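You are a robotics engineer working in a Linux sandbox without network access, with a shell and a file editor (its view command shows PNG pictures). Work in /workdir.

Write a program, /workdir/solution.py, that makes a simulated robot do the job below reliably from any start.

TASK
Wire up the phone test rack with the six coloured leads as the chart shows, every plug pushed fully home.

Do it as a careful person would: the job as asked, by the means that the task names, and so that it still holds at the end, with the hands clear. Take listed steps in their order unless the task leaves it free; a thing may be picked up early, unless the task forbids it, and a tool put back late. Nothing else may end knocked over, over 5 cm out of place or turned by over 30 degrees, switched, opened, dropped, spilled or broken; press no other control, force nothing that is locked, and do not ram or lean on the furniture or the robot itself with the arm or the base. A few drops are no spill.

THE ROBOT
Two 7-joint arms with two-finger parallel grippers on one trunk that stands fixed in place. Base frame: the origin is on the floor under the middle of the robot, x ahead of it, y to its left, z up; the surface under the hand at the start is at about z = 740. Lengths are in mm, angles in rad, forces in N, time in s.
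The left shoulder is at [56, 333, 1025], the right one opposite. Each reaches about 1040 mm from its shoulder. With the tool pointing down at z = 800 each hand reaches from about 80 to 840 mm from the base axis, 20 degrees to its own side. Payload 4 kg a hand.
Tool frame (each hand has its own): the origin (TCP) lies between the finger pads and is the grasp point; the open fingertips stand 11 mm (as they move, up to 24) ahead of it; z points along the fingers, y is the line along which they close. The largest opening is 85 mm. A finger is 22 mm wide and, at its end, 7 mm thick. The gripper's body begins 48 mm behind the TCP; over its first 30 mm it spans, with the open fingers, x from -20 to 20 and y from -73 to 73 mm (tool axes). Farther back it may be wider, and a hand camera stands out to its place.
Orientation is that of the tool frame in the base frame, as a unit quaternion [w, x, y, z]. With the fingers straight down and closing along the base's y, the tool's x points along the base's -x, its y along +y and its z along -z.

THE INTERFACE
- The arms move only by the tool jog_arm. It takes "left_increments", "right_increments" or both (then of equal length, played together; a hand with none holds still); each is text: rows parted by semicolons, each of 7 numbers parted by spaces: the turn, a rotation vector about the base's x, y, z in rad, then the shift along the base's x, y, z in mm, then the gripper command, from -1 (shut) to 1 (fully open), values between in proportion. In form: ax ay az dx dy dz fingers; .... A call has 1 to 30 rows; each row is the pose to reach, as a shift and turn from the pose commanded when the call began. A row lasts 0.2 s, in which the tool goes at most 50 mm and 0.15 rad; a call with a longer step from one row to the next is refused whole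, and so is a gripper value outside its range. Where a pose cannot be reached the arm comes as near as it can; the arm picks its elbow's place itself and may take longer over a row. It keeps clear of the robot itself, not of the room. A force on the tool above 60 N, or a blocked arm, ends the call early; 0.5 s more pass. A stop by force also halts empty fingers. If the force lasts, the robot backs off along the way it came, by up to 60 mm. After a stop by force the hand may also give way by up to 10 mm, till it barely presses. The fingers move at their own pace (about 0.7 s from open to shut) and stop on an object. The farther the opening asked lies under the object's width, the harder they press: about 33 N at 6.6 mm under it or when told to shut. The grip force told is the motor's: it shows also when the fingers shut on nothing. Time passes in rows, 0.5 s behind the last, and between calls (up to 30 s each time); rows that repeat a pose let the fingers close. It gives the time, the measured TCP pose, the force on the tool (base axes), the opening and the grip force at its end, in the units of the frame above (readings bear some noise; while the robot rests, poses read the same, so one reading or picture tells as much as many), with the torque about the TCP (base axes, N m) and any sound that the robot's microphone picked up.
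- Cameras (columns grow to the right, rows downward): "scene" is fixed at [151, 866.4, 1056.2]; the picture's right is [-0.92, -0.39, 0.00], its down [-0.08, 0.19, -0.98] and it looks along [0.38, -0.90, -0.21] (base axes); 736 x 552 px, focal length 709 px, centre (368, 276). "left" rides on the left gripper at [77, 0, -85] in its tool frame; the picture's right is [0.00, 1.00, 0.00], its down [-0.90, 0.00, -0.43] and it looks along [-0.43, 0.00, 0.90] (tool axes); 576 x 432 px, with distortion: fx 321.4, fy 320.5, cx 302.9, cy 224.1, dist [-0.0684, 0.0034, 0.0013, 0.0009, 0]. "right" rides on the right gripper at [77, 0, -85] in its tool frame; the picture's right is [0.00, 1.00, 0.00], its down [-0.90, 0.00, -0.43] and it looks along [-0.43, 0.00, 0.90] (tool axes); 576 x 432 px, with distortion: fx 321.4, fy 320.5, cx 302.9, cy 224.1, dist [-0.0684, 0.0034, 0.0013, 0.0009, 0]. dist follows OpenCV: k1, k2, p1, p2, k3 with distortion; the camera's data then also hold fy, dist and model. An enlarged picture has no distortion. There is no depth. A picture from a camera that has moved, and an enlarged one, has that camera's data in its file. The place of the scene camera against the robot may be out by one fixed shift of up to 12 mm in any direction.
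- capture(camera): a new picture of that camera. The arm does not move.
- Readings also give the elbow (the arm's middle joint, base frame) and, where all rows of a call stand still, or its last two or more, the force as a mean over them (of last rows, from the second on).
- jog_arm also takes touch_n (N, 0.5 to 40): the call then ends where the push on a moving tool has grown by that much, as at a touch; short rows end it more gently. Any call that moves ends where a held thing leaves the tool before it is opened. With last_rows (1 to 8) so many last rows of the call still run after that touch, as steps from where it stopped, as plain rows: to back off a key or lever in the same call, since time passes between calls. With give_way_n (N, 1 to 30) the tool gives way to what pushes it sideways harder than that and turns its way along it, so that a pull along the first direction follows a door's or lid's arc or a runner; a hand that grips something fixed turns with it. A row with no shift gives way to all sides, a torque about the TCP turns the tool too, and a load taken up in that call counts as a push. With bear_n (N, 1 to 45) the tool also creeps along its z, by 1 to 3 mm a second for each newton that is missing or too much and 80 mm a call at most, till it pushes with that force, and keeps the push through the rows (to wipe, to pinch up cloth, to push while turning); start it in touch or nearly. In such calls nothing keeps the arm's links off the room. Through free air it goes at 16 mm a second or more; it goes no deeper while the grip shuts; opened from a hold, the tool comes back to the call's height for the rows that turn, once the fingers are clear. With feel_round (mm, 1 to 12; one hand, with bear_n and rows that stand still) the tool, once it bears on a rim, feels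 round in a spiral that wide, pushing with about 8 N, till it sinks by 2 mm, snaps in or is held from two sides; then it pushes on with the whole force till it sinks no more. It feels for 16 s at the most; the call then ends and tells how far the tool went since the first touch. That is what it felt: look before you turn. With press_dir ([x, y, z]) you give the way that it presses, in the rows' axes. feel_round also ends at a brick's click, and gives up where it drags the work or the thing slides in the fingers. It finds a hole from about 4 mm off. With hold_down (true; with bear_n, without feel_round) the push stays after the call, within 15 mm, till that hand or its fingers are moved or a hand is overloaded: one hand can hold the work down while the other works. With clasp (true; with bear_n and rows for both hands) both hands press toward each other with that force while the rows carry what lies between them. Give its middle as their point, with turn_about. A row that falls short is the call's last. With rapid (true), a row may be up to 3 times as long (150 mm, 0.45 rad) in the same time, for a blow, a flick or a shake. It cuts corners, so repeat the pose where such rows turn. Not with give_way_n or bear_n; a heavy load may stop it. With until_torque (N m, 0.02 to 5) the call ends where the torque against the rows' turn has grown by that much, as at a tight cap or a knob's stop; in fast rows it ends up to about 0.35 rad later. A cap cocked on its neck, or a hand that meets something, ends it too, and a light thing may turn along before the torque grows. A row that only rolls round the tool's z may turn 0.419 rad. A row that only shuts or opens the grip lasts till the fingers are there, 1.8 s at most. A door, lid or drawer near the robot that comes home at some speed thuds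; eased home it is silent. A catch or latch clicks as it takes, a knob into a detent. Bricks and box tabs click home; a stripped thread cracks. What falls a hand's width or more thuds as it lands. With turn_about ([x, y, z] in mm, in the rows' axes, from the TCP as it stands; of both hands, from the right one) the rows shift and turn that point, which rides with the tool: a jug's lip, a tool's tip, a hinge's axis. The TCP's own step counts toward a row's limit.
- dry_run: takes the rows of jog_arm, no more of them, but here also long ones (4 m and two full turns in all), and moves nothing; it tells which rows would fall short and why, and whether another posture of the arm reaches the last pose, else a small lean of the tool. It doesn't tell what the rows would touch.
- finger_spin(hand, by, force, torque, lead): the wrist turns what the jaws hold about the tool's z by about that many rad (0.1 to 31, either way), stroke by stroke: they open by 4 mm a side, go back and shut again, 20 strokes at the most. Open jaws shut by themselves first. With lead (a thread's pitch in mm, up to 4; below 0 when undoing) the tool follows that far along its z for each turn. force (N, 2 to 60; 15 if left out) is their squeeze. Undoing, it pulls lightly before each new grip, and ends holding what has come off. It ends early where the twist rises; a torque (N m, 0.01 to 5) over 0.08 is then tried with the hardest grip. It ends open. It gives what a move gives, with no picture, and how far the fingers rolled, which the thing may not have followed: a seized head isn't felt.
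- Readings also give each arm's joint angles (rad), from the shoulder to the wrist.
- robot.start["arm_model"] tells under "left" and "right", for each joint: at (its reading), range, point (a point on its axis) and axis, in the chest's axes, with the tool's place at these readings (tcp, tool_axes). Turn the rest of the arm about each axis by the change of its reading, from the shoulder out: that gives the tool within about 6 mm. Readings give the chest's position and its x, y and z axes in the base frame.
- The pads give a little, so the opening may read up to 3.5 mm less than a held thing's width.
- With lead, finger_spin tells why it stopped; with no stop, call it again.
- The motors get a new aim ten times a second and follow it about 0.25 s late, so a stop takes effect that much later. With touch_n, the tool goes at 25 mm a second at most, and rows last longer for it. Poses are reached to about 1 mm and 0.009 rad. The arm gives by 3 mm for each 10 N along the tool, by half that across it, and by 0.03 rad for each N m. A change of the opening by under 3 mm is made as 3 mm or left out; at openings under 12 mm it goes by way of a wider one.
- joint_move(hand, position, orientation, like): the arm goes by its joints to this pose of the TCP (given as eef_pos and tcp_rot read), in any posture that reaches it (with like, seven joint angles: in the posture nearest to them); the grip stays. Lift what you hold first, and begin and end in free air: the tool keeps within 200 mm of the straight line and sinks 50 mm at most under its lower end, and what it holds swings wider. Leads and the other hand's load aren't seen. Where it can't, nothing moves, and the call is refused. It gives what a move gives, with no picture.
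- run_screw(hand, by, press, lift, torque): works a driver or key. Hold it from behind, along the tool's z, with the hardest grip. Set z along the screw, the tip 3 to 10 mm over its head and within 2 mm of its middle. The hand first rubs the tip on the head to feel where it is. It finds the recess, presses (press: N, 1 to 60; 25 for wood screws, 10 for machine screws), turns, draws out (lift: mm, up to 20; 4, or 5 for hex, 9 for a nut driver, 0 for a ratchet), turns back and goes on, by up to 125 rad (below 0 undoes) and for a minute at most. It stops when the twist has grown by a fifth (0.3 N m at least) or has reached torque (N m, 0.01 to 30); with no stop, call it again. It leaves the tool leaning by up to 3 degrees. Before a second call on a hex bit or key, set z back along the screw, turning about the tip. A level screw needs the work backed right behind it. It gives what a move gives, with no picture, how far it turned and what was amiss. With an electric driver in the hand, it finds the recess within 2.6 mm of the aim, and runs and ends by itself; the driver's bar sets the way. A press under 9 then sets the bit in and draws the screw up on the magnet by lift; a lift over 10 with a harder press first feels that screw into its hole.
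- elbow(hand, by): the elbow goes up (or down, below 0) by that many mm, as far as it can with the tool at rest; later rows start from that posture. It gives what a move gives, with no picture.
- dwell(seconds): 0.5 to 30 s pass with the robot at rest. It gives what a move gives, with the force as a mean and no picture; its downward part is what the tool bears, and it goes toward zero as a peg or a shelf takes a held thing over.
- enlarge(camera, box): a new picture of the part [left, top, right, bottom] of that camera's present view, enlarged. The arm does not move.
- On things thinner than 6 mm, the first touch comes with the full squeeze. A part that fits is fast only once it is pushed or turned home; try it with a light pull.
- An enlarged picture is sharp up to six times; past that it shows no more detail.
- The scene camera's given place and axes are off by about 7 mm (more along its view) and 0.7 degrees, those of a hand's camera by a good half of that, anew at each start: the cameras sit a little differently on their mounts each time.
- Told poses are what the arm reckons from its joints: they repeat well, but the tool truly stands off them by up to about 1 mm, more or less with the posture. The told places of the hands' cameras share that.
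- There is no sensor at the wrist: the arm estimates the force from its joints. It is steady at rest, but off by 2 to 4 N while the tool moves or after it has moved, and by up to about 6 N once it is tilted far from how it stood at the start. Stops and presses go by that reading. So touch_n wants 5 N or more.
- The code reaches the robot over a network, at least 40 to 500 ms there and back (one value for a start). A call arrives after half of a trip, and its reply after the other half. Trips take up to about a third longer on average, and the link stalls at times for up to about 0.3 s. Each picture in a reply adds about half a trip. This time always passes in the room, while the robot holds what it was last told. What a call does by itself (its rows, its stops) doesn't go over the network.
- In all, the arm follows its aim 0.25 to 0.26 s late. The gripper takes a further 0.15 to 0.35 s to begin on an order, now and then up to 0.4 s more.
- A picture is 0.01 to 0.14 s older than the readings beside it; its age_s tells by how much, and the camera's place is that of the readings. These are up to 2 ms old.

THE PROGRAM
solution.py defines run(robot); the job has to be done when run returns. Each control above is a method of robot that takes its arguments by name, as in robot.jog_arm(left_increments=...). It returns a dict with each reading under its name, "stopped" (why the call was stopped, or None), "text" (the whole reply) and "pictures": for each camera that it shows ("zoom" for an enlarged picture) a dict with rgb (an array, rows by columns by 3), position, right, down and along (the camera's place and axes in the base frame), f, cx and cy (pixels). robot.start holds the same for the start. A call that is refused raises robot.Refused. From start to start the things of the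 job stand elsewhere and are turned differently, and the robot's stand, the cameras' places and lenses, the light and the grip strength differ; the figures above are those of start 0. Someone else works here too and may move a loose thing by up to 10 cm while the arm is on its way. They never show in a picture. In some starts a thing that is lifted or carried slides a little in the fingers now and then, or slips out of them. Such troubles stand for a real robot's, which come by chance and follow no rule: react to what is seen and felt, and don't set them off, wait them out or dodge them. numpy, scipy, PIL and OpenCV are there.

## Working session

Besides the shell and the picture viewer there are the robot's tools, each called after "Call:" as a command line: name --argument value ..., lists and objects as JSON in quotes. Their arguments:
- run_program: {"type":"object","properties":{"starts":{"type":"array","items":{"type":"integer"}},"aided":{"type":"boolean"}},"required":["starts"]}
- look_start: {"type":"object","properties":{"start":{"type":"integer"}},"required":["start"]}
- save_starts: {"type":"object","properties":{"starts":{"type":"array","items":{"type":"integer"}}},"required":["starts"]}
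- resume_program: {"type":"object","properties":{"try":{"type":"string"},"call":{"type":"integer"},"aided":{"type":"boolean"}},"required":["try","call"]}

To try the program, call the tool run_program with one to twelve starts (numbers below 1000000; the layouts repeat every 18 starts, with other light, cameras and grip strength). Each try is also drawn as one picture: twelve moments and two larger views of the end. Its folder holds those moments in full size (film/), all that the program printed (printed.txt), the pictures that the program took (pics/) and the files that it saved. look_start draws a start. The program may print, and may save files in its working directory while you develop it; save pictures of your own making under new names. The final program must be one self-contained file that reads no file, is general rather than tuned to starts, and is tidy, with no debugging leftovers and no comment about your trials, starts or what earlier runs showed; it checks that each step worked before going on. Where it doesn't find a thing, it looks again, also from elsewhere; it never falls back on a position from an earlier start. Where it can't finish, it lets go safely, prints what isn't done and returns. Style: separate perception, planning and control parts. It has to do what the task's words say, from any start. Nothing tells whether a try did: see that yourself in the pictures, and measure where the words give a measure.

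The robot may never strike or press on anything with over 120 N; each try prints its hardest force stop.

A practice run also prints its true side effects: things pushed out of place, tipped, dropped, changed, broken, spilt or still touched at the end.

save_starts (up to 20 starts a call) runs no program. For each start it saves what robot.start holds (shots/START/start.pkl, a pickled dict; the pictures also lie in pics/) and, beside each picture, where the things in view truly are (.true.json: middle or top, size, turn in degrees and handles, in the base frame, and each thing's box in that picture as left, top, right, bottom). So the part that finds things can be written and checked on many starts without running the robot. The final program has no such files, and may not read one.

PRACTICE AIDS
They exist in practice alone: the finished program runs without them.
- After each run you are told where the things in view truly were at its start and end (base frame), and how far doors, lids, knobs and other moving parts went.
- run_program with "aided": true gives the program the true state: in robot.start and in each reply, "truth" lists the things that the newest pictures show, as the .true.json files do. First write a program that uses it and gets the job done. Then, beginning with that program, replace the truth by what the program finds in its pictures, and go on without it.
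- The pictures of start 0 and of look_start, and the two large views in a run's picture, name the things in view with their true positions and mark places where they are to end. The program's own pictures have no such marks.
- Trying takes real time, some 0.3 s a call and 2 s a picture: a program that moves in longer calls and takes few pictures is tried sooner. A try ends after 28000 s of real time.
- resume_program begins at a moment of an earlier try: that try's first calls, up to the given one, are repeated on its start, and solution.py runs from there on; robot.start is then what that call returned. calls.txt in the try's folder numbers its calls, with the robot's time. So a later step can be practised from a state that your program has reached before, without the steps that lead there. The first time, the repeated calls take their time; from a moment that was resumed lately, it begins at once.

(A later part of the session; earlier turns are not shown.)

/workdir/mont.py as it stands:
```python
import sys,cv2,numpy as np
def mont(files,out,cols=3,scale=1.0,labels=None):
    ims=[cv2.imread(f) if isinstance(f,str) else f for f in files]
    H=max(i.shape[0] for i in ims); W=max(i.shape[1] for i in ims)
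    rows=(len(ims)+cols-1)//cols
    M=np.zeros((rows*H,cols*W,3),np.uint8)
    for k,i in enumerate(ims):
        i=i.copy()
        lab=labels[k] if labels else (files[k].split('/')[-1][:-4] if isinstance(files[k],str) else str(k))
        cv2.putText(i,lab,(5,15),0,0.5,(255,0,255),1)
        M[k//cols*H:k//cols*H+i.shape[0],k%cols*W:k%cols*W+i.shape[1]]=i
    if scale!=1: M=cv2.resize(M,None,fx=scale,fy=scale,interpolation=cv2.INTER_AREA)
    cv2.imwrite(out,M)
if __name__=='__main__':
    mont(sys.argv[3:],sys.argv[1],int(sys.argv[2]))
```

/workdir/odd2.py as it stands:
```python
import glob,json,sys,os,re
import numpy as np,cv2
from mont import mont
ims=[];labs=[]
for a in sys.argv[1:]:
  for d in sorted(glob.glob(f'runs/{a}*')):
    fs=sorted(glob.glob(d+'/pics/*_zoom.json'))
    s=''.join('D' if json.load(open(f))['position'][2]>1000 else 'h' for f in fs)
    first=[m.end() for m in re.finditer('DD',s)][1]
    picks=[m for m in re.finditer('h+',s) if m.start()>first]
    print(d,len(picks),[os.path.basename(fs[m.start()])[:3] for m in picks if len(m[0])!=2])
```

```bash
cd /workdir && python odd2.py 052 | grep -v '12 \[\]'; python - <<'E'
import cv2,glob,os
from mont import mont
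ims=[];labs=[]
for d in sorted(glob.glob('runs/052*')):
    f=sorted(glob.glob(d+'/pics/*_zoom.png'))[-1]
    ims.append(cv2.resize(cv2.imread(f),(320,240),interpolation=cv2.INTER_AREA)); labs.append(d.split('start')[1])
mont(ims,'v/a.png',4,1,labs)
fs=sorted(glob.glob('runs/052_start202006/pics/*_zoom.png'))[-4:-2]
mont(fs,'v/b.png',2,1)
E
```

```text
runs/052_start202006 13 ['254']
runs/052_start203014 14 ['321', '365']
runs/052_start204010 13 ['314']
runs/052_start208011 13 ['056']
```

View /workdir/v/a.png

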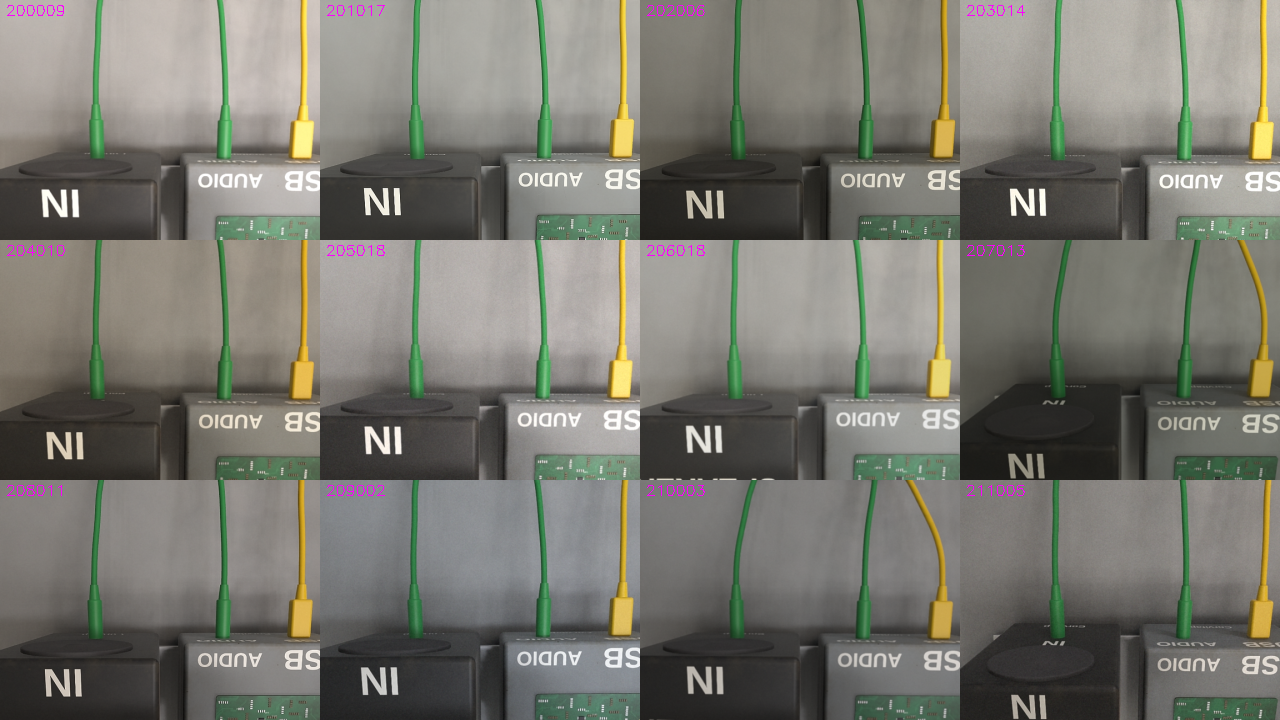

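View /workdir/v/b.png

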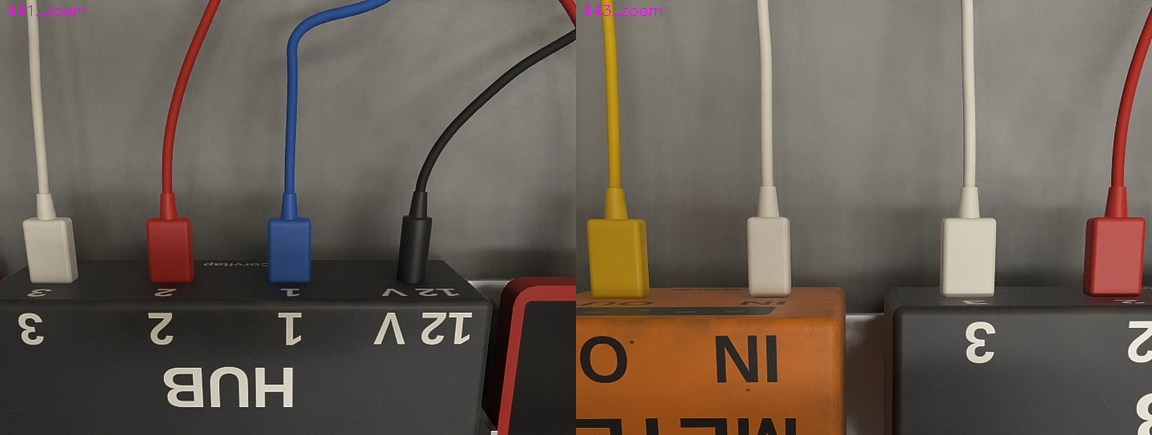

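```bash
cd /workdir && cmp solution.py keep/solution_052.py && echo same && wc -l solution.py && python -c "
for k in range(0,40):
    n=300006+k*1009
    print(n, n%18, end=' | ')
" && ls
```

```text
same
1621 solution.py
300006 0 | 301015 1 | 302024 2 | 303033 3 | 304042 4 | 305051 5 | 306060 6 | 307069 7 | 308078 8 | 309087 9 | 310096 10 | 311105 11 | 312114 12 | 313123 13 | 314132 14 | 315141 15 | 316150 16 | 317159 17 | 318168 0 | 319177 1 | 320186 2 | 321195 3 | 322204 4 | 323213 5 | 324222 6 | 325231 7 | 326240 8 | 327249 9 | 328258 10 | 329267 11 | 330276 12 | 331285 13 | 332294 14 | 333303 15 | 334312 16 | 335321 17 | 336330 0 | 337339 1 | 338348 2 | 339357 3 | base0.py
brief.py
build.py
cal.pkl
cal4035.py
cal5044.py
cal8071.py
close.pkl
dev.py
dev_a.py
dev_cal.py
dev_sur.py
ed.py
ex1.py
ex2.py
ex3.py
ex4.py
ex5.py
ex6.py
ex7.py
fk.py
gaps.py
keep
last.py
lib.py
lib44.py
lib_old.py
mk7.py
mont.py
mounts.pkl
odd.py
odd2.py
off.py
order.py
pick.py
pics
post.py
pushes.py
runs
seq.py
shim.py
shots
show.py
solution.py
src
start0
t1.py
t10.py
t11.py
t12.py
t13.py
t14.py
t15.py
t16.py
t17.py
t18.py
t19.py
t2.py
t3.py
t4.py
t5.py
t6.py
t7.py
t8.py
t9.py
tail.py
v
viz.py
```

```bash
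cd /workdir && cat last.py && cat odd2.py && sed -n 1,80p solution.py
```

```text
import cv2,glob,sys
from mont import mont
ims=[];labs=[]
for a in sys.argv[1:]:
  for d in sorted(glob.glob(f'runs/{a}*')):
    f=sorted(glob.glob(d+'/pics/*_zoom.png'))[-1]
    ims.append(cv2.resize(cv2.imread(f),(400,300),interpolation=cv2.INTER_AREA)); labs.append(d.split('start')[1])
mont(ims,'v/a.png',4,1,labs)
import glob,json,sys,os,re
import numpy as np,cv2
from mont import mont
ims=[];labs=[]
for a in sys.argv[1:]:
  for d in sorted(glob.glob(f'runs/{a}*')):
    fs=sorted(glob.glob(d+'/pics/*_zoom.json'))
    s=''.join('D' if json.load(open(f))['position'][2]>1000 else 'h' for f in fs)
    first=[m.end() for m in re.finditer('DD',s)][1]
    picks=[m for m in re.finditer('h+',s) if m.start()>first]
    print(d,len(picks),[os.path.basename(fs[m.start()])[:3] for m in picks if len(m[0])!=2])
"""Wires up the phone test rack: six leads, twelve plugs, each pushed home until it snaps.

Parts: the model of the job, perception, planning, control, and the job itself (run).
Lengths are in mm, angles in rad, forces in N.
"""
from contextlib import suppress
from dataclasses import dataclass, replace
from functools import cache, cached_property
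from itertools import combinations, permutations

import cv2
import numpy as np
from scipy.optimize import least_squares
from scipy.spatial.transform import Rotation

# ======================================================================================
# Model: geometry helpers, the rack, the plugs, the chart and the gripper
# ======================================================================================

UP = np.array([0.0, 0.0, 1.0])


def unit(v):
    return v / np.linalg.norm(v, axis=-1, keepdims=True)


def rot(vector):
    return Rotation.from_rotvec(vector).as_matrix()


def rotvec(matrix):
    return Rotation.from_matrix(matrix).as_rotvec()


def heading(yaw, pitch=0.0):
    """Axes (forward, left, up) of a thing that points along yaw, with its nose raised by pitch."""
    return rot([0, 0, yaw]) @ rot([0, -pitch, 0])


def wrap(angle):
    return (angle + np.pi) % (2 * np.pi) - np.pi


def block(xs, ys, zs):
    """All points of a grid."""
    return np.stack(np.meshgrid(xs, ys, zs, indexing="ij"), -1).reshape(-1, 3).astype(float)


@dataclass(eq=False)
class Pose:
    p: np.ndarray
    R: np.ndarray

    def __call__(self, points):
        return np.asarray(points, float) @ self.R.T + self.p

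    def __matmul__(self, other):
        return Pose(self(other.p), self.R @ other.R)

    def inverse(self):
        return Pose(-self.R.T @ self.p, self.R.T)

    def shifted(self, shift):
        return Pose(self.p + shift, self.R)

    def nudged(self, change):
        """This pose shifted by change[:3] and turned by change[3:], both in its own axes."""
        return self @ Pose(np.asarray(change[:3], float), rot(change[3:]))

    def is_near(self, other):
        return np.linalg.norm(self.p - other.p) < 20 and np.linalg.norm(rotvec(self.R @ other.R.T)) < 0.1

    @property
    def yaw(self):
        return np.arctan2(self.R[1, 0], self.R[0, 0])

    @property
    def pitch(self):
        return np.arcsin(np.clip(self.R[2, 0], -1, 1))
```

Call:
run_program --starts '[300006,301015,302024,305051,306060,307069,312114,314132,317159,329267]' --aided false

```text
start 300006: the program ran to its end; ended at 568 s after 373 calls; force stops 0; side effects: none; picture: runs/053_start300006/film.png
truly, at the start (base frame, mm): black lead middle [426.0, 354.0, 742.0]; black barrel plug middle [527.0, 396.0, 745.0], turned -81.0 degrees; black barrel plug middle [535.0, 345.0, 745.0], turned -81.0 degrees; blue lead middle [410.0, 207.0, 742.0]; blue slim plug middle [504.0, 259.0, 744.0], turned -75.0 degrees; blue wide plug middle [519.0, 209.0, 744.0], turned -75.0 degrees; red lead middle [368.0, 119.0, 742.0]; red slim plug middle [470.0, 154.0, 744.0], turned -86.0 degrees; red wide plug middle [475.0, 102.0, 744.0], turned -86.0 degrees; white lead middle [379.0, 4.0, 742.0]; white wide plug middle [472.0, 60.0, 744.0], turned -71.0 degrees; white slim plug middle [487.0, 10.0, 744.0], turned -75.0 degrees; yellow lead middle [388.0, -67.0, 742.0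]; yellow wide plug middle [493.0, -38.0, 744.0], turned -87.0 degrees; yellow slim plug middle [493.0, -90.0, 744.0], turned -89.0 degrees; green lead middle [362.0, -200.0, 742.0]
truly, at the end (base frame, mm): black lead middle [482.0, 303.0, 767.0]; black barrel plug middle [562.0, 432.0, 785.0], turned -90.0 degrees; black barrel plug middle [562.0, 176.0, 785.0], turned -91.0 degrees; blue lead middle [473.0, 236.0, 763.0]; blue slim plug middle [561.0, 342.0, 785.0], turned -90.0 degrees; blue wide plug middle [562.0, 130.0, 785.0], turned -90.0 degrees; red lead middle [466.0, 164.0, 763.0]; red slim plug middle [561.0, 252.0, 785.0], turned -90.0 degrees; red wide plug middle [562.0, 85.0, 785.0], turned -90.0 degrees; white lead middle [459.0, 8.0, 765.0]; white wide plug middle [562.0, 40.0, 785.0], turned -90.0 degrees; white slim plug middle [561.0, -21.0, 785.0], turned -90.0 degrees; yellow lead middle [459.0, -99.0, 764.0]; yellow wide plug middle [562.0, -67.0, 785.0], turned -90.0 degrees; yellow slim plug middle [561.0, -130.0, 785.0], turned -90.0 degrees; green lead middle [459.0, -219.0, 764.0]
All twelve plugs are home.

start 301015: the program ran to its end; ended at 550 s after 365 calls; force stops 0; side effects: none; picture: runs/053_start301015/film.png
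truly, at the start (base frame, mm): black lead middle [363.0, 264.0, 742.0]; black barrel plug middle [467.0, 230.0, 745.0], turned -122.0 degrees; black barrel plug middle [440.0, 186.0, 745.0], turned -122.0 degrees; blue lead middle [451.0, 138.0, 742.0]; blue slim plug middle [556.0, 114.0, 744.0], turned -117.0 degrees; blue wide plug middle [533.0, 67.0, 744.0], turned -117.0 degrees; red lead middle [452.0, -3.0, 742.0]; red slim plug middle [560.0, 2.0, 744.0], turned -101.0 degrees; red wide plug middle [551.0, -49.0, 744.0], turned -101.0 degrees; white lead middle [459.0, -127.0, 742.0]; white wide plug middle [568.0, -124.0, 744.0], turned -102.0 degrees; white slim plug middle [556.0, -175.0, 744.0], turned -102.0 degrees; yellow lead middle [399.0, -276.0, 742.0]; yellow wide plug middle [500.0, -238.0, 744.0], turned -83.0 degrees; yellow slim plug middle [505.0, -289.0, 744.0], turned -83.0 degrees; green lead middle [468.0, -327.0, 742.0]
truly, at the end (base frame, mm): black lead middle [532.0, 153.0, 767.0]; black barrel plug middle [612.0, 282.0, 785.0], turned -91.0 degrees; black barrel plug middle [612.0, 26.0, 785.0], turned -90.0 degrees; blue lead middle [523.0, 87.0, 763.0]; blue slim plug middle [611.0, 192.0, 785.0], turned -90.0 degrees; blue wide plug middle [612.0, -20.0, 785.0], turned -90.0 degrees; red lead middle [515.0, 19.0, 763.0]; red slim plug middle [611.0, 102.0, 785.0], turned -90.0 degrees; red wide plug middle [612.0, -65.0, 785.0], turned -90.0 degrees; white lead middle [509.0, -142.0, 764.0]; white wide plug middle [612.0, -110.0, 785.0], turned -90.0 degrees; white slim plug middle [611.0, -171.0, 785.0], turned -90.0 degrees; yellow lead middle [509.0, -250.0, 764.0]; yellow wide plug middle [612.0, -217.0, 785.0],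 turned -90.0 degrees; yellow slim plug middle [611.0, -280.0, 785.0], turned -90.0 degrees; green lead middle [513.0, -389.0, 764.0]
All twelve plugs are home.

start 302024: the program ran to its end; ended at 619 s after 391 calls; force stops 0; side effects: none; picture: runs/053_start302024/film.png
truly, at the start (base frame, mm): black lead middle [290.0, 273.0, 742.0]; black barrel plug middle [382.0, 332.0, 745.0], turned -71.0 degrees; black barrel plug middle [399.0, 282.0, 745.0], turned -71.0 degrees; blue lead middle [336.0, 200.0, 742.0]; blue slim plug middle [439.0, 229.0, 744.0], turned -89.0 degrees; blue wide plug middle [442.0, 177.0, 744.0], turned -89.0 degrees; red lead middle [325.0, 66.0, 742.0]; red slim plug middle [432.0, 75.0, 744.0], turned -99.0 degrees; red wide plug middle [425.0, 23.0, 744.0], turned -99.0 degrees; white lead middle [282.0, -47.0, 742.0]; white wide plug middle [390.0, -28.0, 744.0], turned -83.0 degrees; white slim plug middle [383.0, -67.0, 744.0], turned -87.0 degrees; yellow lead middle [300.0, -121.0, 742.0]; yellow wide plug middle [408.0, -131.0, 744.0], turned -110.0 degrees; yellow slim plug middle [390.0, -181.0, 744.0], turned -109.0 degrees; green lead middle [274.0, -207.0, 742.0]
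truly, at the end (base frame, mm): black lead middle [382.0, 204.0, 768.0]; black barrel plug middle [462.0, 332.0, 785.0], turned -90.0 degrees; black barrel plug middle [462.0, 76.0, 785.0], turned -90.0 degrees; blue lead middle [373.0, 136.0, 764.0]; blue slim plug middle [461.0, 242.0, 785.0], turned -89.0 degrees; blue wide plug middle [462.0, 30.0, 785.0], turned -90.0 degrees; red lead middle [366.0, 65.0, 763.0]; red slim plug middle [461.0, 152.0, 785.0], turned -89.0 degrees; red wide plug middle [462.0, -15.0, 785.0], turned -90.0 degrees; white lead middle [359.0, -92.0, 764.0]; white wide plug middle [462.0, -60.0, 785.0], turned -90.0 degrees; white slim plug middle [461.0, -121.0, 785.0], turned -90.0 degrees; yellow lead middle [359.0, -200.0, 764.0]; yellow wide plug middle [462.0, -167.0, 785.0], turned -90.0 degrees; yellow slim plug middle [461.0, -230.0, 785.0], turned -90.0 degrees; green lead middle [359.0, -316.0, 764.0]
All twelve plugs are home.

start 305051: the program ran to its end; ended at 627 s after 409 calls; force stops 0; side effects: none; picture: runs/053_start305051/film.png
truly, at the start (base frame, mm): black lead middle [416.0, 88.0, 742.0]; black barrel plug middle [495.0, 163.0, 745.0], turned -60.0 degrees; black barrel plug middle [521.0, 118.0, 745.0], turned -60.0 degrees; blue lead middle [472.0, -21.0, 744.0]; blue slim plug middle [552.0, 50.0, 744.0], turned -64.0 degrees; blue wide plug middle [578.0, 5.0, 745.0], turned -62.0 degrees; red lead middle [482.0, -26.0, 743.0]; red slim plug middle [586.0, -54.0, 744.0], turned -119.0 degrees; red wide plug middle [562.0, -100.0, 744.0], turned -118.0 degrees; white lead middle [446.0, -158.0, 742.0]; white wide plug middle [554.0, -149.0, 744.0], turned -99.0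 degrees; white slim plug middle [545.0, -200.0, 744.0], turned -99.0 degrees; yellow lead middle [471.0, -237.0, 742.0]; yellow wide plug middle [579.0, -253.0, 744.0], turned -112.0 degrees; yellow slim plug middle [558.0, -301.0, 744.0], turned -112.0 degrees; green lead middle [383.0, -398.0, 742.0]
truly, at the end (base frame, mm): black lead middle [532.0, 105.0, 768.0]; black barrel plug middle [612.0, 232.0, 785.0], turned -90.0 degrees; black barrel plug middle [612.0, -24.0, 785.0], turned -90.0 degrees; blue lead middle [524.0, 31.0, 763.0]; blue slim plug middle [611.0, 142.0, 785.0], turned -90.0 degrees; blue wide plug middle [612.0, -69.0, 785.0], turned -90.0 degrees; red lead middle [535.0, -43.0, 770.0]; red slim plug middle [611.0, 52.0, 785.0], turned -89.0 degrees; red wide plug middle [612.0, -115.0, 785.0], turned -90.0 degrees; white lead middle [509.0, -192.0, 764.0]; white wide plug middle [612.0, -160.0, 785.0], turned -90.0 degrees; white slim plug middle [611.0, -221.0, 784.0], turned -90.0 degrees; yellow lead middle [509.0, -300.0, 764.0]; yellow wide plug middle [612.0, -267.0, 785.0], turned -91.0 degrees; yellow slim plug middle [611.0, -330.0, 785.0], turned -90.0 degrees; green lead middle [509.0, -419.0, 764.0]
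All twelve plugs are home.

start 306060: the program ran to its end; ended at 670 s after 365 calls; force stops 0; side effects: none; picture: runs/053_start306060/film.png
truly, at the start (base frame, mm): black lead middle [429.0, 329.0, 742.0]; black barrel plug middle [534.0, 355.0, 745.0], turned -90.0 degrees; black barrel plug middle [535.0, 303.0, 745.0], turned -90.0 degrees; blue lead middle [380.0, 179.0, 742.0]; blue slim plug middle [486.0, 196.0, 744.0], turned -95.0 degrees; blue wide plug middle [483.0, 144.0, 744.0], turned -95.0 degrees; red lead middle [387.0, 70.0, 742.0]; red slim plug middle [492.0, 45.0, 744.0], turned -117.0 degrees; red wide plug middle [469.0, -2.0, 744.0], turned -117.0 degrees; white lead middle [408.0, -71.0, 742.0]; white wide plug middle [517.0, -70.0, 744.0], turned -104.0 degrees; white slim plug middle [504.0, -121.0, 744.0], turned -104.0 degrees; yellow lead middle [344.0, -184.0, 742.0]; yellow wide plug middle [443.0, -139.0, 744.0], turned -79.0 degrees; yellow slim plug middle [452.0, -191.0, 744.0], turned -79.0 degrees; green lead middle [415.0, -341.0, 742.0]
truly, at the end (base frame, mm): black lead middle [482.0, 203.0, 767.0]; black barrel plug middle [562.0, 332.0, 784.0], turned -90.0 degrees; black barrel plug middle [562.0, 76.0, 785.0], turned -90.0 degrees; blue lead middle [473.0, 136.0, 765.0]; blue slim plug middle [561.0, 242.0, 785.0], turned -90.0 degrees; blue wide plug middle [562.0, 30.0, 785.0], turned -90.0 degrees; red lead middle [466.0, 67.0, 763.0]; red slim plug middle [561.0, 152.0, 785.0], turned -90.0 degrees; red wide plug middle [562.0, -15.0, 785.0], turned -90.0 degrees; white lead middle [459.0, -92.0, 764.0]; white wide plug middle [562.0, -60.0, 785.0], turned -90.0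 degrees; white slim plug middle [561.0, -121.0, 785.0], turned -90.0 degrees; yellow lead middle [459.0, -200.0, 764.0]; yellow wide plug middle [562.0, -167.0, 785.0], turned -90.0 degrees; yellow slim plug middle [561.0, -230.0, 785.0], turned -90.0 degrees; green lead middle [459.0, -317.0, 764.0]
All twelve plugs are home.

start 307069: the program ran to its end; ended at 570 s after 362 calls; force stops 0; side effects: none; picture: runs/053_start307069/film.png
truly, at the start (base frame, mm): black lead middle [377.0, 315.0, 742.0]; black barrel plug middle [465.0, 378.0, 745.0], turned -68.0 degrees; black barrel plug middle [485.0, 330.0, 745.0], turned -68.0 degrees; blue lead middle [402.0, 224.0, 742.0]; blue slim plug middle [506.0, 200.0, 744.0], turned -117.0 degrees; blue wide plug middle [484.0, 153.0, 744.0], turned -117.0 degrees; red lead middle [365.0, 93.0, 742.0]; red slim plug middle [473.0, 94.0, 744.0], turned -103.0 degrees; red wide plug middle [462.0, 43.0, 744.0], turned -103.0 degrees; white lead middle [432.0, -8.0, 742.0]; white wide plug middle [529.0, 41.0, 744.0], turned -77.0 degrees; white slim plug middle [540.0, -10.0, 744.0], turned -77.0 degrees; yellow lead middle [336.0, -127.0, 742.0]; yellow wide plug middle [435.0, -81.0, 744.0], turned -79.0 degrees; yellow slim plug middle [444.0, -132.0, 744.0], turned -79.0 degrees; green lead middle [350.0, -325.0, 742.0]
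truly, at the end (base frame, mm): black lead middle [482.0, 253.0, 769.0]; black barrel plug middle [562.0, 382.0, 785.0], turned -90.0 degrees; black barrel plug middle [562.0, 126.0, 785.0], turned -90.0 degrees; blue lead middle [473.0, 187.0, 763.0]; blue slim plug middle [561.0, 292.0, 785.0], turned -90.0 degrees; blue wide plug middle [562.0, 80.0, 784.0], turned -90.0 degrees; red lead middle [465.0, 119.0, 763.0]; red slim plug middle [561.0, 202.0, 785.0], turned -90.0 degrees; red wide plug middle [562.0, 35.0, 785.0], turned -90.0 degrees; white lead middle [459.0, -41.0, 764.0]; white wide plug middle [562.0, -10.0, 785.0], turned -90.0 degrees; white slim plug middle [560.0, -71.0, 784.0], turned -90.0 degrees; yellow lead middle [459.0, -150.0, 764.0]; yellow wide plug middle [562.0, -117.0, 785.0], turned -90.0 degrees; yellow slim plug middle [561.0, -180.0, 785.0], turned -90.0 degrees; green lead middle [459.0, -269.0, 764.0]
All twelve plugs are home.

start 312114: the program ran to its end; ended at 689 s after 398 calls; force stops 0; side effects: none; picture: runs/053_start312114/film.png
truly, at the start (base frame, mm): black lead middle [384.0, 287.0, 742.0]; black barrel plug middle [491.0, 267.0, 745.0], turned -114.0 degrees; black barrel plug middle [470.0, 219.0, 745.0], turned -114.0 degrees; blue lead middle [433.0, 48.0, 742.0]; blue slim plug middle [502.0, 131.0, 744.0], turned -54.0 degrees; blue wide plug middle [533.0, 90.0, 744.0], turned -53.0 degrees; red lead middle [384.0, -57.0, 742.0]; red slim plug middle [461.0, 18.0, 744.0], turned -62.0 degrees; red wide plug middle [489.0, -26.0, 744.0], turned -59.0 degrees; white lead middle [331.0, -111.0, 743.0]; white wide plug middle [439.0, -76.0, 745.0], turned -86.0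 degrees; white slim plug middle [431.0, -127.0, 744.0], turned -83.0 degrees; yellow lead middle [419.0, -266.0, 742.0]; yellow wide plug middle [496.0, -189.0, 744.0], turned -59.0 degrees; yellow slim plug middle [522.0, -234.0, 744.0], turned -59.0 degrees; green lead middle [402.0, -380.0, 742.0]
truly, at the end (base frame, mm): black lead middle [482.0, 153.0, 766.0]; black barrel plug middle [562.0, 282.0, 784.0], turned -90.0 degrees; black barrel plug middle [562.0, 26.0, 785.0], turned -90.0 degrees; blue lead middle [473.0, 87.0, 763.0]; blue slim plug middle [561.0, 192.0, 785.0], turned -90.0 degrees; blue wide plug middle [562.0, -20.0, 785.0], turned -90.0 degrees; red lead middle [467.0, 4.0, 766.0]; red slim plug middle [561.0, 102.0, 785.0], turned -90.0 degrees; red wide plug middle [562.0, -65.0, 785.0], turned -90.0 degrees; white lead middle [468.0, -108.0, 765.0]; white wide plug middle [562.0, -110.0, 785.0], turned -90.0 degrees; white slim plug middle [561.0, -171.0, 785.0], turned -90.0 degrees; yellow lead middle [459.0, -249.0, 764.0]; yellow wide plug middle [562.0, -217.0, 785.0], turned -90.0 degrees; yellow slim plug middle [561.0, -280.0, 785.0], turned -90.0 degrees; green lead middle [459.0, -369.0, 764.0]
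All twelve plugs are home.

start 314132: the program ran to its end; ended at 534 s after 366 calls; force stops 0; side effects: none; picture: runs/053_start314132/film.png
truly, at the start (base frame, mm): black lead middle [474.0, 300.0, 742.0]; black barrel plug middle [583.0, 307.0, 745.0], turned -100.0 degrees; black barrel plug middle [574.0, 256.0, 745.0], turned -100.0 degrees; blue lead middle [533.0, 139.0, 742.0]; blue slim plug middle [637.0, 165.0, 744.0], turned -90.0 degrees; blue wide plug middle [639.0, 113.0, 744.0], turned -90.0 degrees; red lead middle [472.0, 38.0, 742.0]; red slim plug middle [576.0, 64.0, 744.0], turned -90.0 degrees; red wide plug middle [578.0, 12.0, 744.0], turned -90.0 degrees; white lead middle [475.0, -82.0, 742.0]; white wide plug middle [581.0, -55.0, 744.0], turned -89.0 degrees; white slim plug middle [580.0, -107.0, 744.0], turned -89.0 degrees; yellow lead middle [492.0, -180.0, 742.0]; yellow wide plug middle [597.0, -154.0, 744.0], turned -90.0 degrees; yellow slim plug middle [596.0, -206.0, 744.0], turned -90.0 degrees; green lead middle [395.0, -257.0, 741.0]
truly, at the end (base frame, mm): black lead middle [582.0, 203.0, 767.0]; black barrel plug middle [662.0, 332.0, 785.0], turned -90.0 degrees; black barrel plug middle [662.0, 76.0, 785.0], turned -90.0 degrees; blue lead middle [573.0, 139.0, 763.0]; blue slim plug middle [661.0, 242.0, 785.0], turned -90.0 degrees; blue wide plug middle [662.0, 30.0, 785.0], turned -90.0 degrees; red lead middle [565.0, 69.0, 764.0]; red slim plug middle [661.0, 152.0, 785.0], turned -90.0 degrees; red wide plug middle [662.0, -15.0, 785.0], turned -90.0 degrees; white lead middle [559.0, -91.0, 764.0]; white wide plug middle [662.0, -60.0, 785.0], turned -90.0 degrees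; white slim plug middle [661.0, -121.0, 785.0], turned -90.0 degrees; yellow lead middle [559.0, -200.0, 764.0]; yellow wide plug middle [662.0, -167.0, 785.0], turned -90.0 degrees; yellow slim plug middle [661.0, -230.0, 785.0], turned -90.0 degrees; green lead middle [559.0, -319.0, 764.0]
All twelve plugs are home.

start 317159: the program ran to its end; ended at 541 s after 360 calls; force stops 0; side effects: none; picture: runs/053_start317159/film.png
truly, at the start (base frame, mm): black lead middle [417.0, 295.0, 744.0]; black barrel plug middle [507.0, 354.0, 745.0], turned -68.0 degrees; black barrel plug middle [525.0, 308.0, 746.0], turned -78.0 degrees; blue lead middle [453.0, 263.0, 742.0]; blue slim plug middle [561.0, 257.0, 744.0], turned -107.0 degrees; blue wide plug middle [546.0, 207.0, 744.0], turned -100.0 degrees; red lead middle [467.0, 124.0, 742.0]; red slim plug middle [567.0, 164.0, 744.0], turned -82.0 degrees; red wide plug middle [575.0, 113.0, 744.0], turned -82.0 degrees; white lead middle [423.0, -61.0, 742.0]; white wide plug middle [519.0, -8.0, 744.0], turned -76.0 degrees; white slim plug middle [530.0, -58.0, 744.0], turned -77.0 degrees; yellow lead middle [443.0, -99.0, 744.0]; yellow wide plug middle [549.0, -133.0, 744.0], turned -120.0 degrees; yellow slim plug middle [517.0, -175.0, 744.0], turned -119.0 degrees; green lead middle [480.0, -257.0, 742.0]
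truly, at the end (base frame, mm): black lead middle [532.0, 253.0, 769.0]; black barrel plug middle [612.0, 382.0, 785.0], turned -90.0 degrees; black barrel plug middle [612.0, 126.0, 785.0], turned -90.0 degrees; blue lead middle [523.0, 186.0, 765.0]; blue slim plug middle [611.0, 292.0, 785.0], turned -90.0 degrees; blue wide plug middle [612.0, 80.0, 785.0], turned -90.0 degrees; red lead middle [516.0, 118.0, 763.0]; red slim plug middle [611.0, 202.0, 785.0], turned -90.0 degrees; red wide plug middle [612.0, 35.0, 785.0], turned -90.0 degrees; white lead middle [509.0, -42.0, 764.0]; white wide plug middle [612.0, -10.0, 785.0], turned -90.0 degrees; white slim plug middle [611.0, -71.0, 785.0], turned -90.0 degrees; yellow lead middle [509.0, -150.0, 764.0]; yellow wide plug middle [612.0, -117.0, 785.0], turned -90.0 degrees; yellow slim plug middle [611.0, -180.0, 785.0], turned -90.0 degrees; green lead middle [509.0, -270.0, 764.0]
All twelve plugs are home.

start 329267: the program ran to its end; ended at 673 s after 397 calls; force stops 0; side effects: none; picture: runs/053_start329267/film.png
truly, at the start (base frame, mm): black lead middle [315.0, 205.0, 742.0]; black barrel plug middle [423.0, 218.0, 745.0], turned -97.0 degrees; black barrel plug middle [417.0, 167.0, 745.0], turned -97.0 degrees; blue lead middle [411.0, 155.0, 743.0]; blue slim plug middle [519.0, 151.0, 744.0], turned -107.0 degrees; blue wide plug middle [505.0, 101.0, 744.0], turned -107.0 degrees; red lead middle [439.0, 39.0, 744.0]; red slim plug middle [547.0, 60.0, 744.0], turned -93.0 degrees; red wide plug middle [541.0, 9.0, 744.0], turned -92.0 degrees; white lead middle [367.0, -10.0, 743.0]; white wide plug middle [467.0, -49.0, 744.0], turned -123.0 degrees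; white slim plug middle [438.0, -91.0, 744.0], turned -126.0 degrees; yellow lead middle [357.0, -195.0, 742.0]; yellow wide plug middle [466.0, -189.0, 744.0], turned -100.0 degrees; yellow slim plug middle [455.0, -239.0, 744.0], turned -100.0 degrees; green lead middle [425.0, -372.0, 742.0]
truly, at the end (base frame, mm): black lead middle [483.0, 202.0, 769.0]; black barrel plug middle [562.0, 332.0, 784.0], turned -89.0 degrees; black barrel plug middle [562.0, 76.0, 785.0], turned -90.0 degrees; blue lead middle [473.0, 136.0, 763.0]; blue slim plug middle [561.0, 242.0, 785.0], turned -90.0 degrees; blue wide plug middle [562.0, 30.0, 785.0], turned -90.0 degrees; red lead middle [466.0, 62.0, 764.0]; red slim plug middle [561.0, 152.0, 785.0], turned -90.0 degrees; red wide plug middle [562.0, -15.0, 785.0], turned -90.0 degrees; white lead middle [472.0, -53.0, 767.0]; white wide plug middle [562.0, -60.0, 785.0], turned -91.0 degrees; white slim plug middle [561.0, -121.0, 785.0], turned -90.0 degrees; yellow lead middle [459.0, -200.0, 764.0]; yellow wide plug middle [562.0, -167.0, 785.0], turned -90.0 degrees; yellow slim plug middle [561.0, -230.0, 785.0], turned -90.0 degrees; green lead middle [459.0, -319.0, 764.0]
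All twelve plugs are home.
```

```bash
cd /workdir && python last.py 053 && python odd2.py 053 && grep -c "" runs/053*/printed.txt && grep -il "thud" runs/053*/calls.txt runs/052*/calls.txt; head -c 600 runs/053_start300006/calls.txt
```

```text
runs/053_start300006 12 []
runs/053_start301015 12 []
runs/053_start302024 14 ['054', '275']
runs/053_start305051 12 []
runs/053_start306060 12 []
runs/053_start307069 12 []
runs/053_start312114 12 []
runs/053_start314132 12 []
runs/053_start317159 12 []
runs/053_start329267 12 []
runs/053_start300006/printed.txt:1
runs/053_start301015/printed.txt:1
runs/053_start302024/printed.txt:1
runs/053_start305051/printed.txt:1
runs/053_start306060/printed.txt:1
runs/053_start307069/printed.txt:1
runs/053_start312114/printed.txt:1
runs/053_start314132/printed.txt:1
runs/053_start317159/printed.txt:1
runs/053_start329267/printed.txt:1
1 7.0 s jog_arm
2 13.7 s joint_move
3 16.3 s jog_arm
4 20.4 s joint_move
5 30.4 s joint_move
6 32.8 s jog_arm
7 35.6 s jog_arm
8 37.0 s jog_arm
9 37.1 s enlarge
10 38.3 s jog_arm
11 38.4 s enlarge
12 40.0 s jog_arm
13 40.1 s enlarge
14 42.0 s jog_arm
15 42.1 s enlarge
16 44.7 s jog_arm
17 44.9 s enlarge
18 47.2 s jog_arm
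19 47.4 s enlarge
20 52.8 s jog_arm
21 52.9 s enlarge
22 55.3 s jog_arm
23 57.6 s jog_arm
24 59.2 s jog_arm
25 59.3 s enlarge
26 60.6 s jog_arm
27 60.7 s enlarge
28 62.3 s jog_arm
29 62.4 s enlarge
30 64.2 s jog_arm
31 64.3 s enlarge
32 66.5 s jog_arm
33 66.6 s enlarge
34 69.0
```

View /workdir/v/a.png

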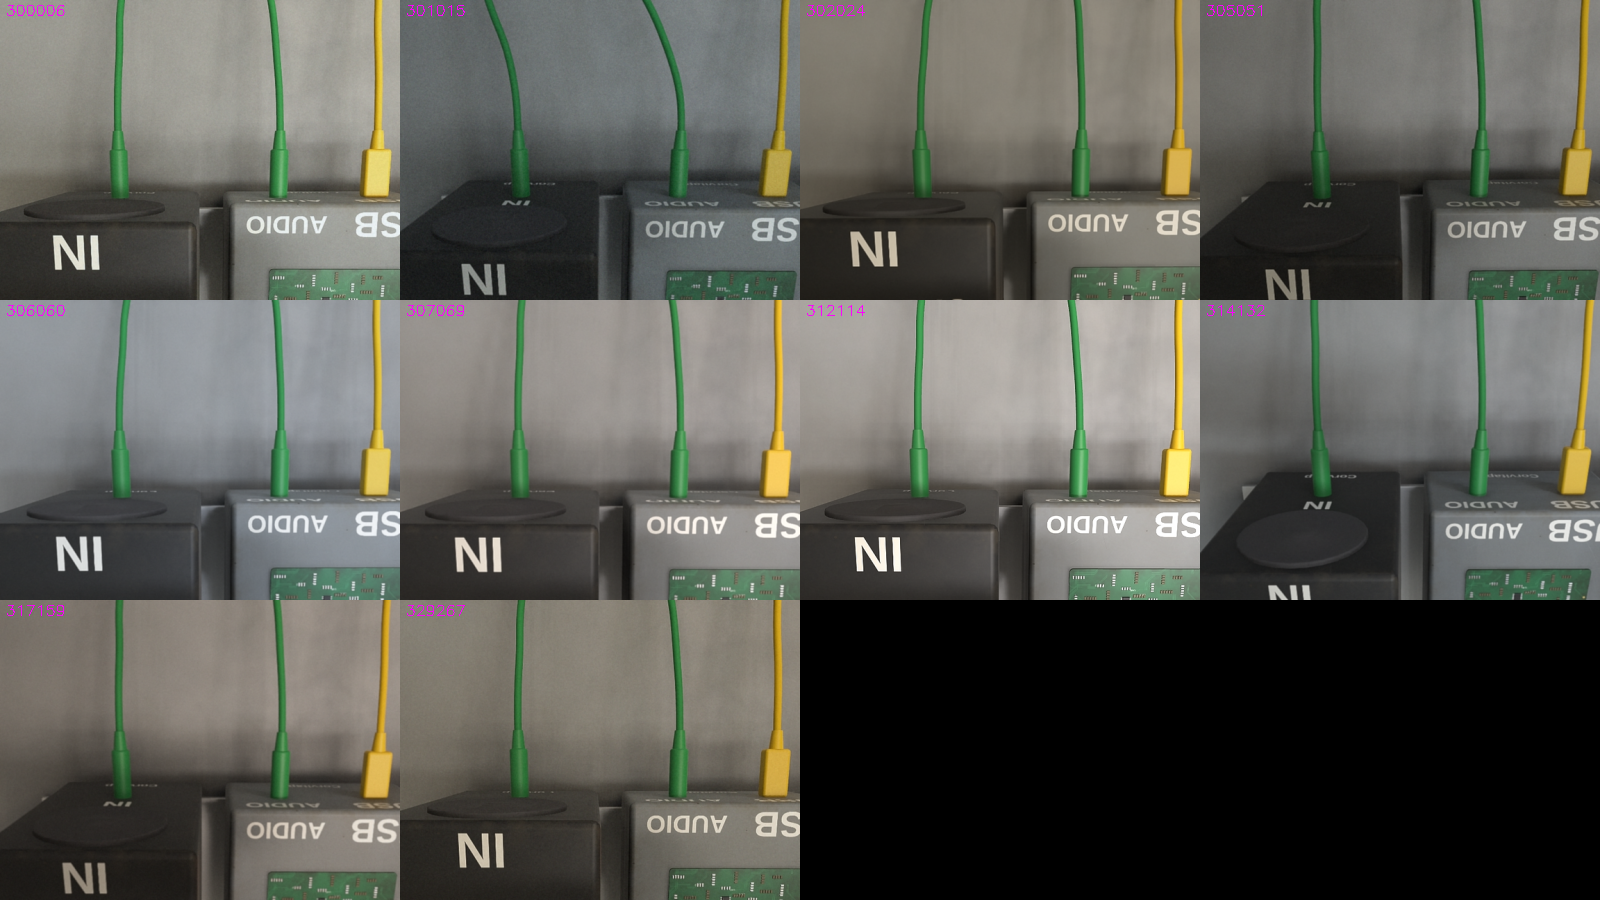

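```bash
cd /workdir && python - <<'E'
import glob,cv2,os
from mont import mont
d='runs/053_start302024'
fs=sorted(glob.glob(d+'/pics/*_zoom.png'))
sel=[f for f in fs if 50<=int(os.path.basename(f)[:3])<=68 or 271<=int(os.path.basename(f)[:3])<=290]
print([os.path.basename(f)[:3] for f in sel])
mont([cv2.resize(cv2.imread(f),(400,300),interpolation=cv2.INTER_AREA) for f in sel],'v/a.png',4,1,[os.path.basename(f)[:3] for f in sel])
E
grep -nE "open\(|pickle|imread|imwrite|truth|dbg|np\.load|TODO|start [0-9]|trial|earlier run" solution.py; grep -n "print(" solution.py; awk 'length>120' solution.py | wc -l; cmp solution.py keep/solution_052.py && echo same; sed -n '50,68p;271,290p' runs/053_start302024/calls.txt | tr '\n' ';'
```

```text
['051', '054', '272', '275', '288']
1614:            print("The rack could not be located.")
1616:        print("A move was refused:", refusal)
1621:    print("Not done: " + ", ".join(missing) if missing else "All twelve plugs are home.")
0
same
50 102.9 s jog_arm;51 104.5 s jog_arm;52 106.4 s jog_arm;53 108.1 s jog_arm;54 108.2 s enlarge;55 111.9 s jog_arm;56 113.2 s jog_arm;57 113.4 s enlarge;58 115.4 s jog_arm;59 118.2 s jog_arm;60 119.3 s jog_arm;61 120.5 s jog_arm;62 122.4 s jog_arm;63 124.5 s jog_arm;64 126.6 s jog_arm;65 129.4 s jog_arm;66 130.4 s jog_arm;67 130.6 s enlarge;68 131.9 s jog_arm;271 439.0 s jog_arm;272 441.1 s jog_arm;273 441.3 s enlarge;274 444.4 s jog_arm;275 445.6 s jog_arm;276 445.8 s enlarge;277 447.6 s jog_arm;278 450.5 s jog_arm;279 451.6 s jog_arm;280 452.8 s jog_arm;281 454.7 s jog_arm;282 456.9 s jog_arm;283 458.1 s jog_arm;284 460.5 s jog_arm;285 461.6 s jog_arm;286 461.7 s enlarge;287 463.1 s jog_arm;288 464.2 s jog_arm;289 466.1 s jog_arm;290 467.6 s jog_arm;
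```

View /workdir/v/a.png

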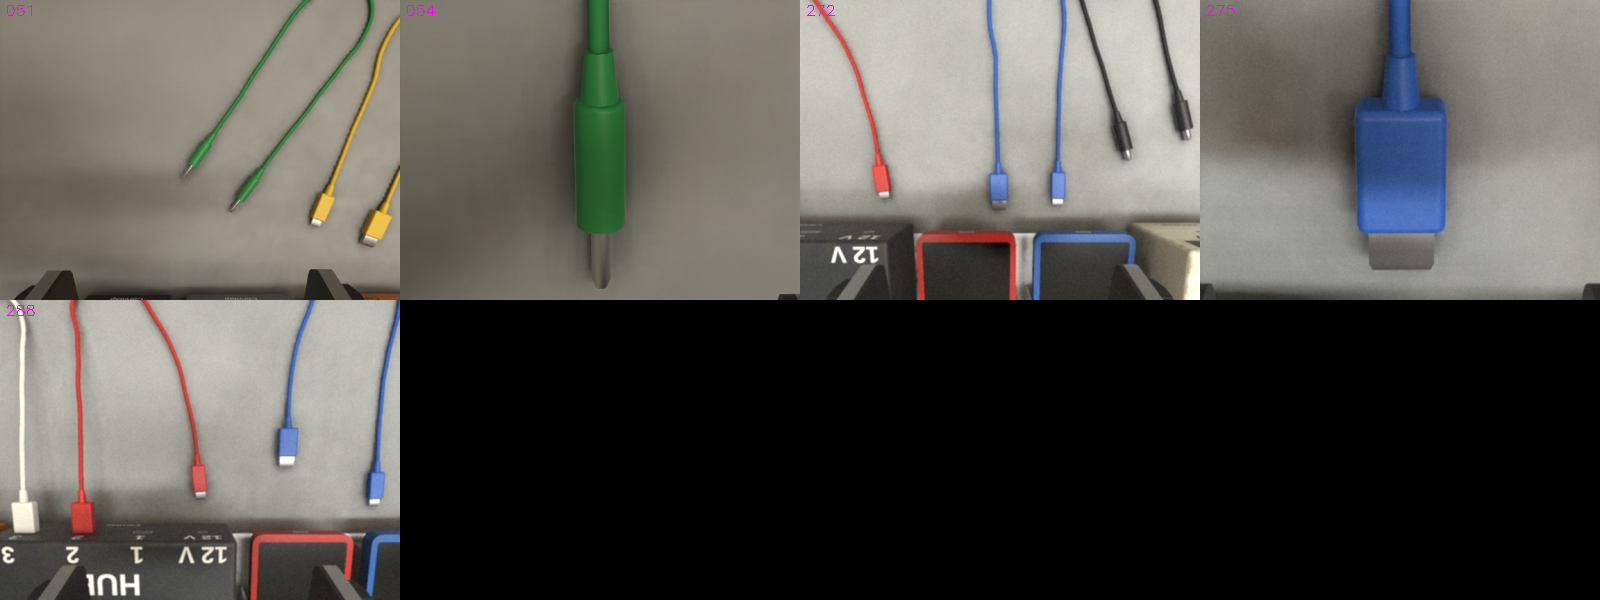

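View /workdir/runs/053_start302024/film.png

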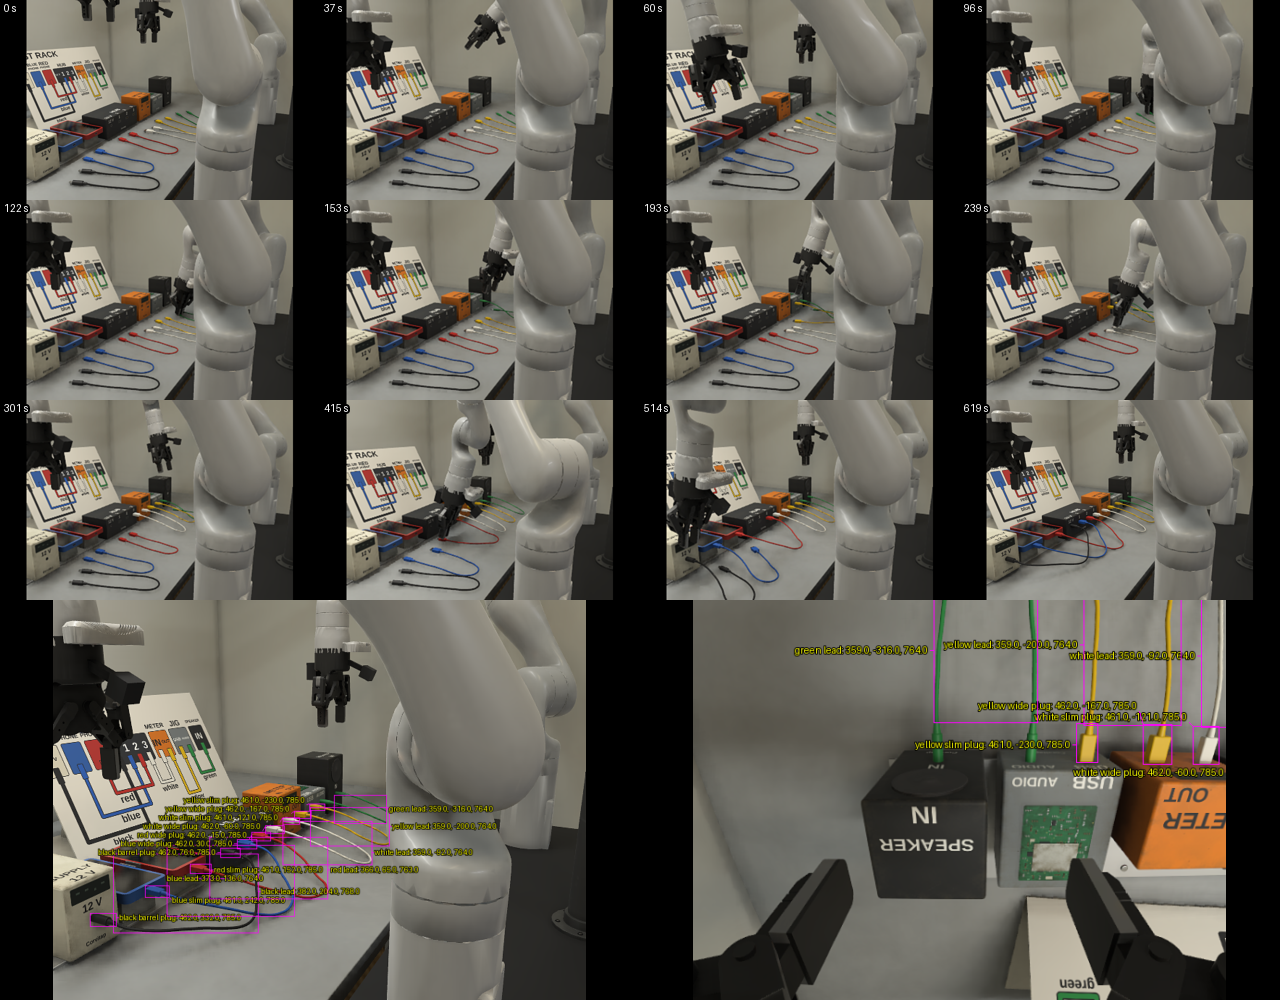

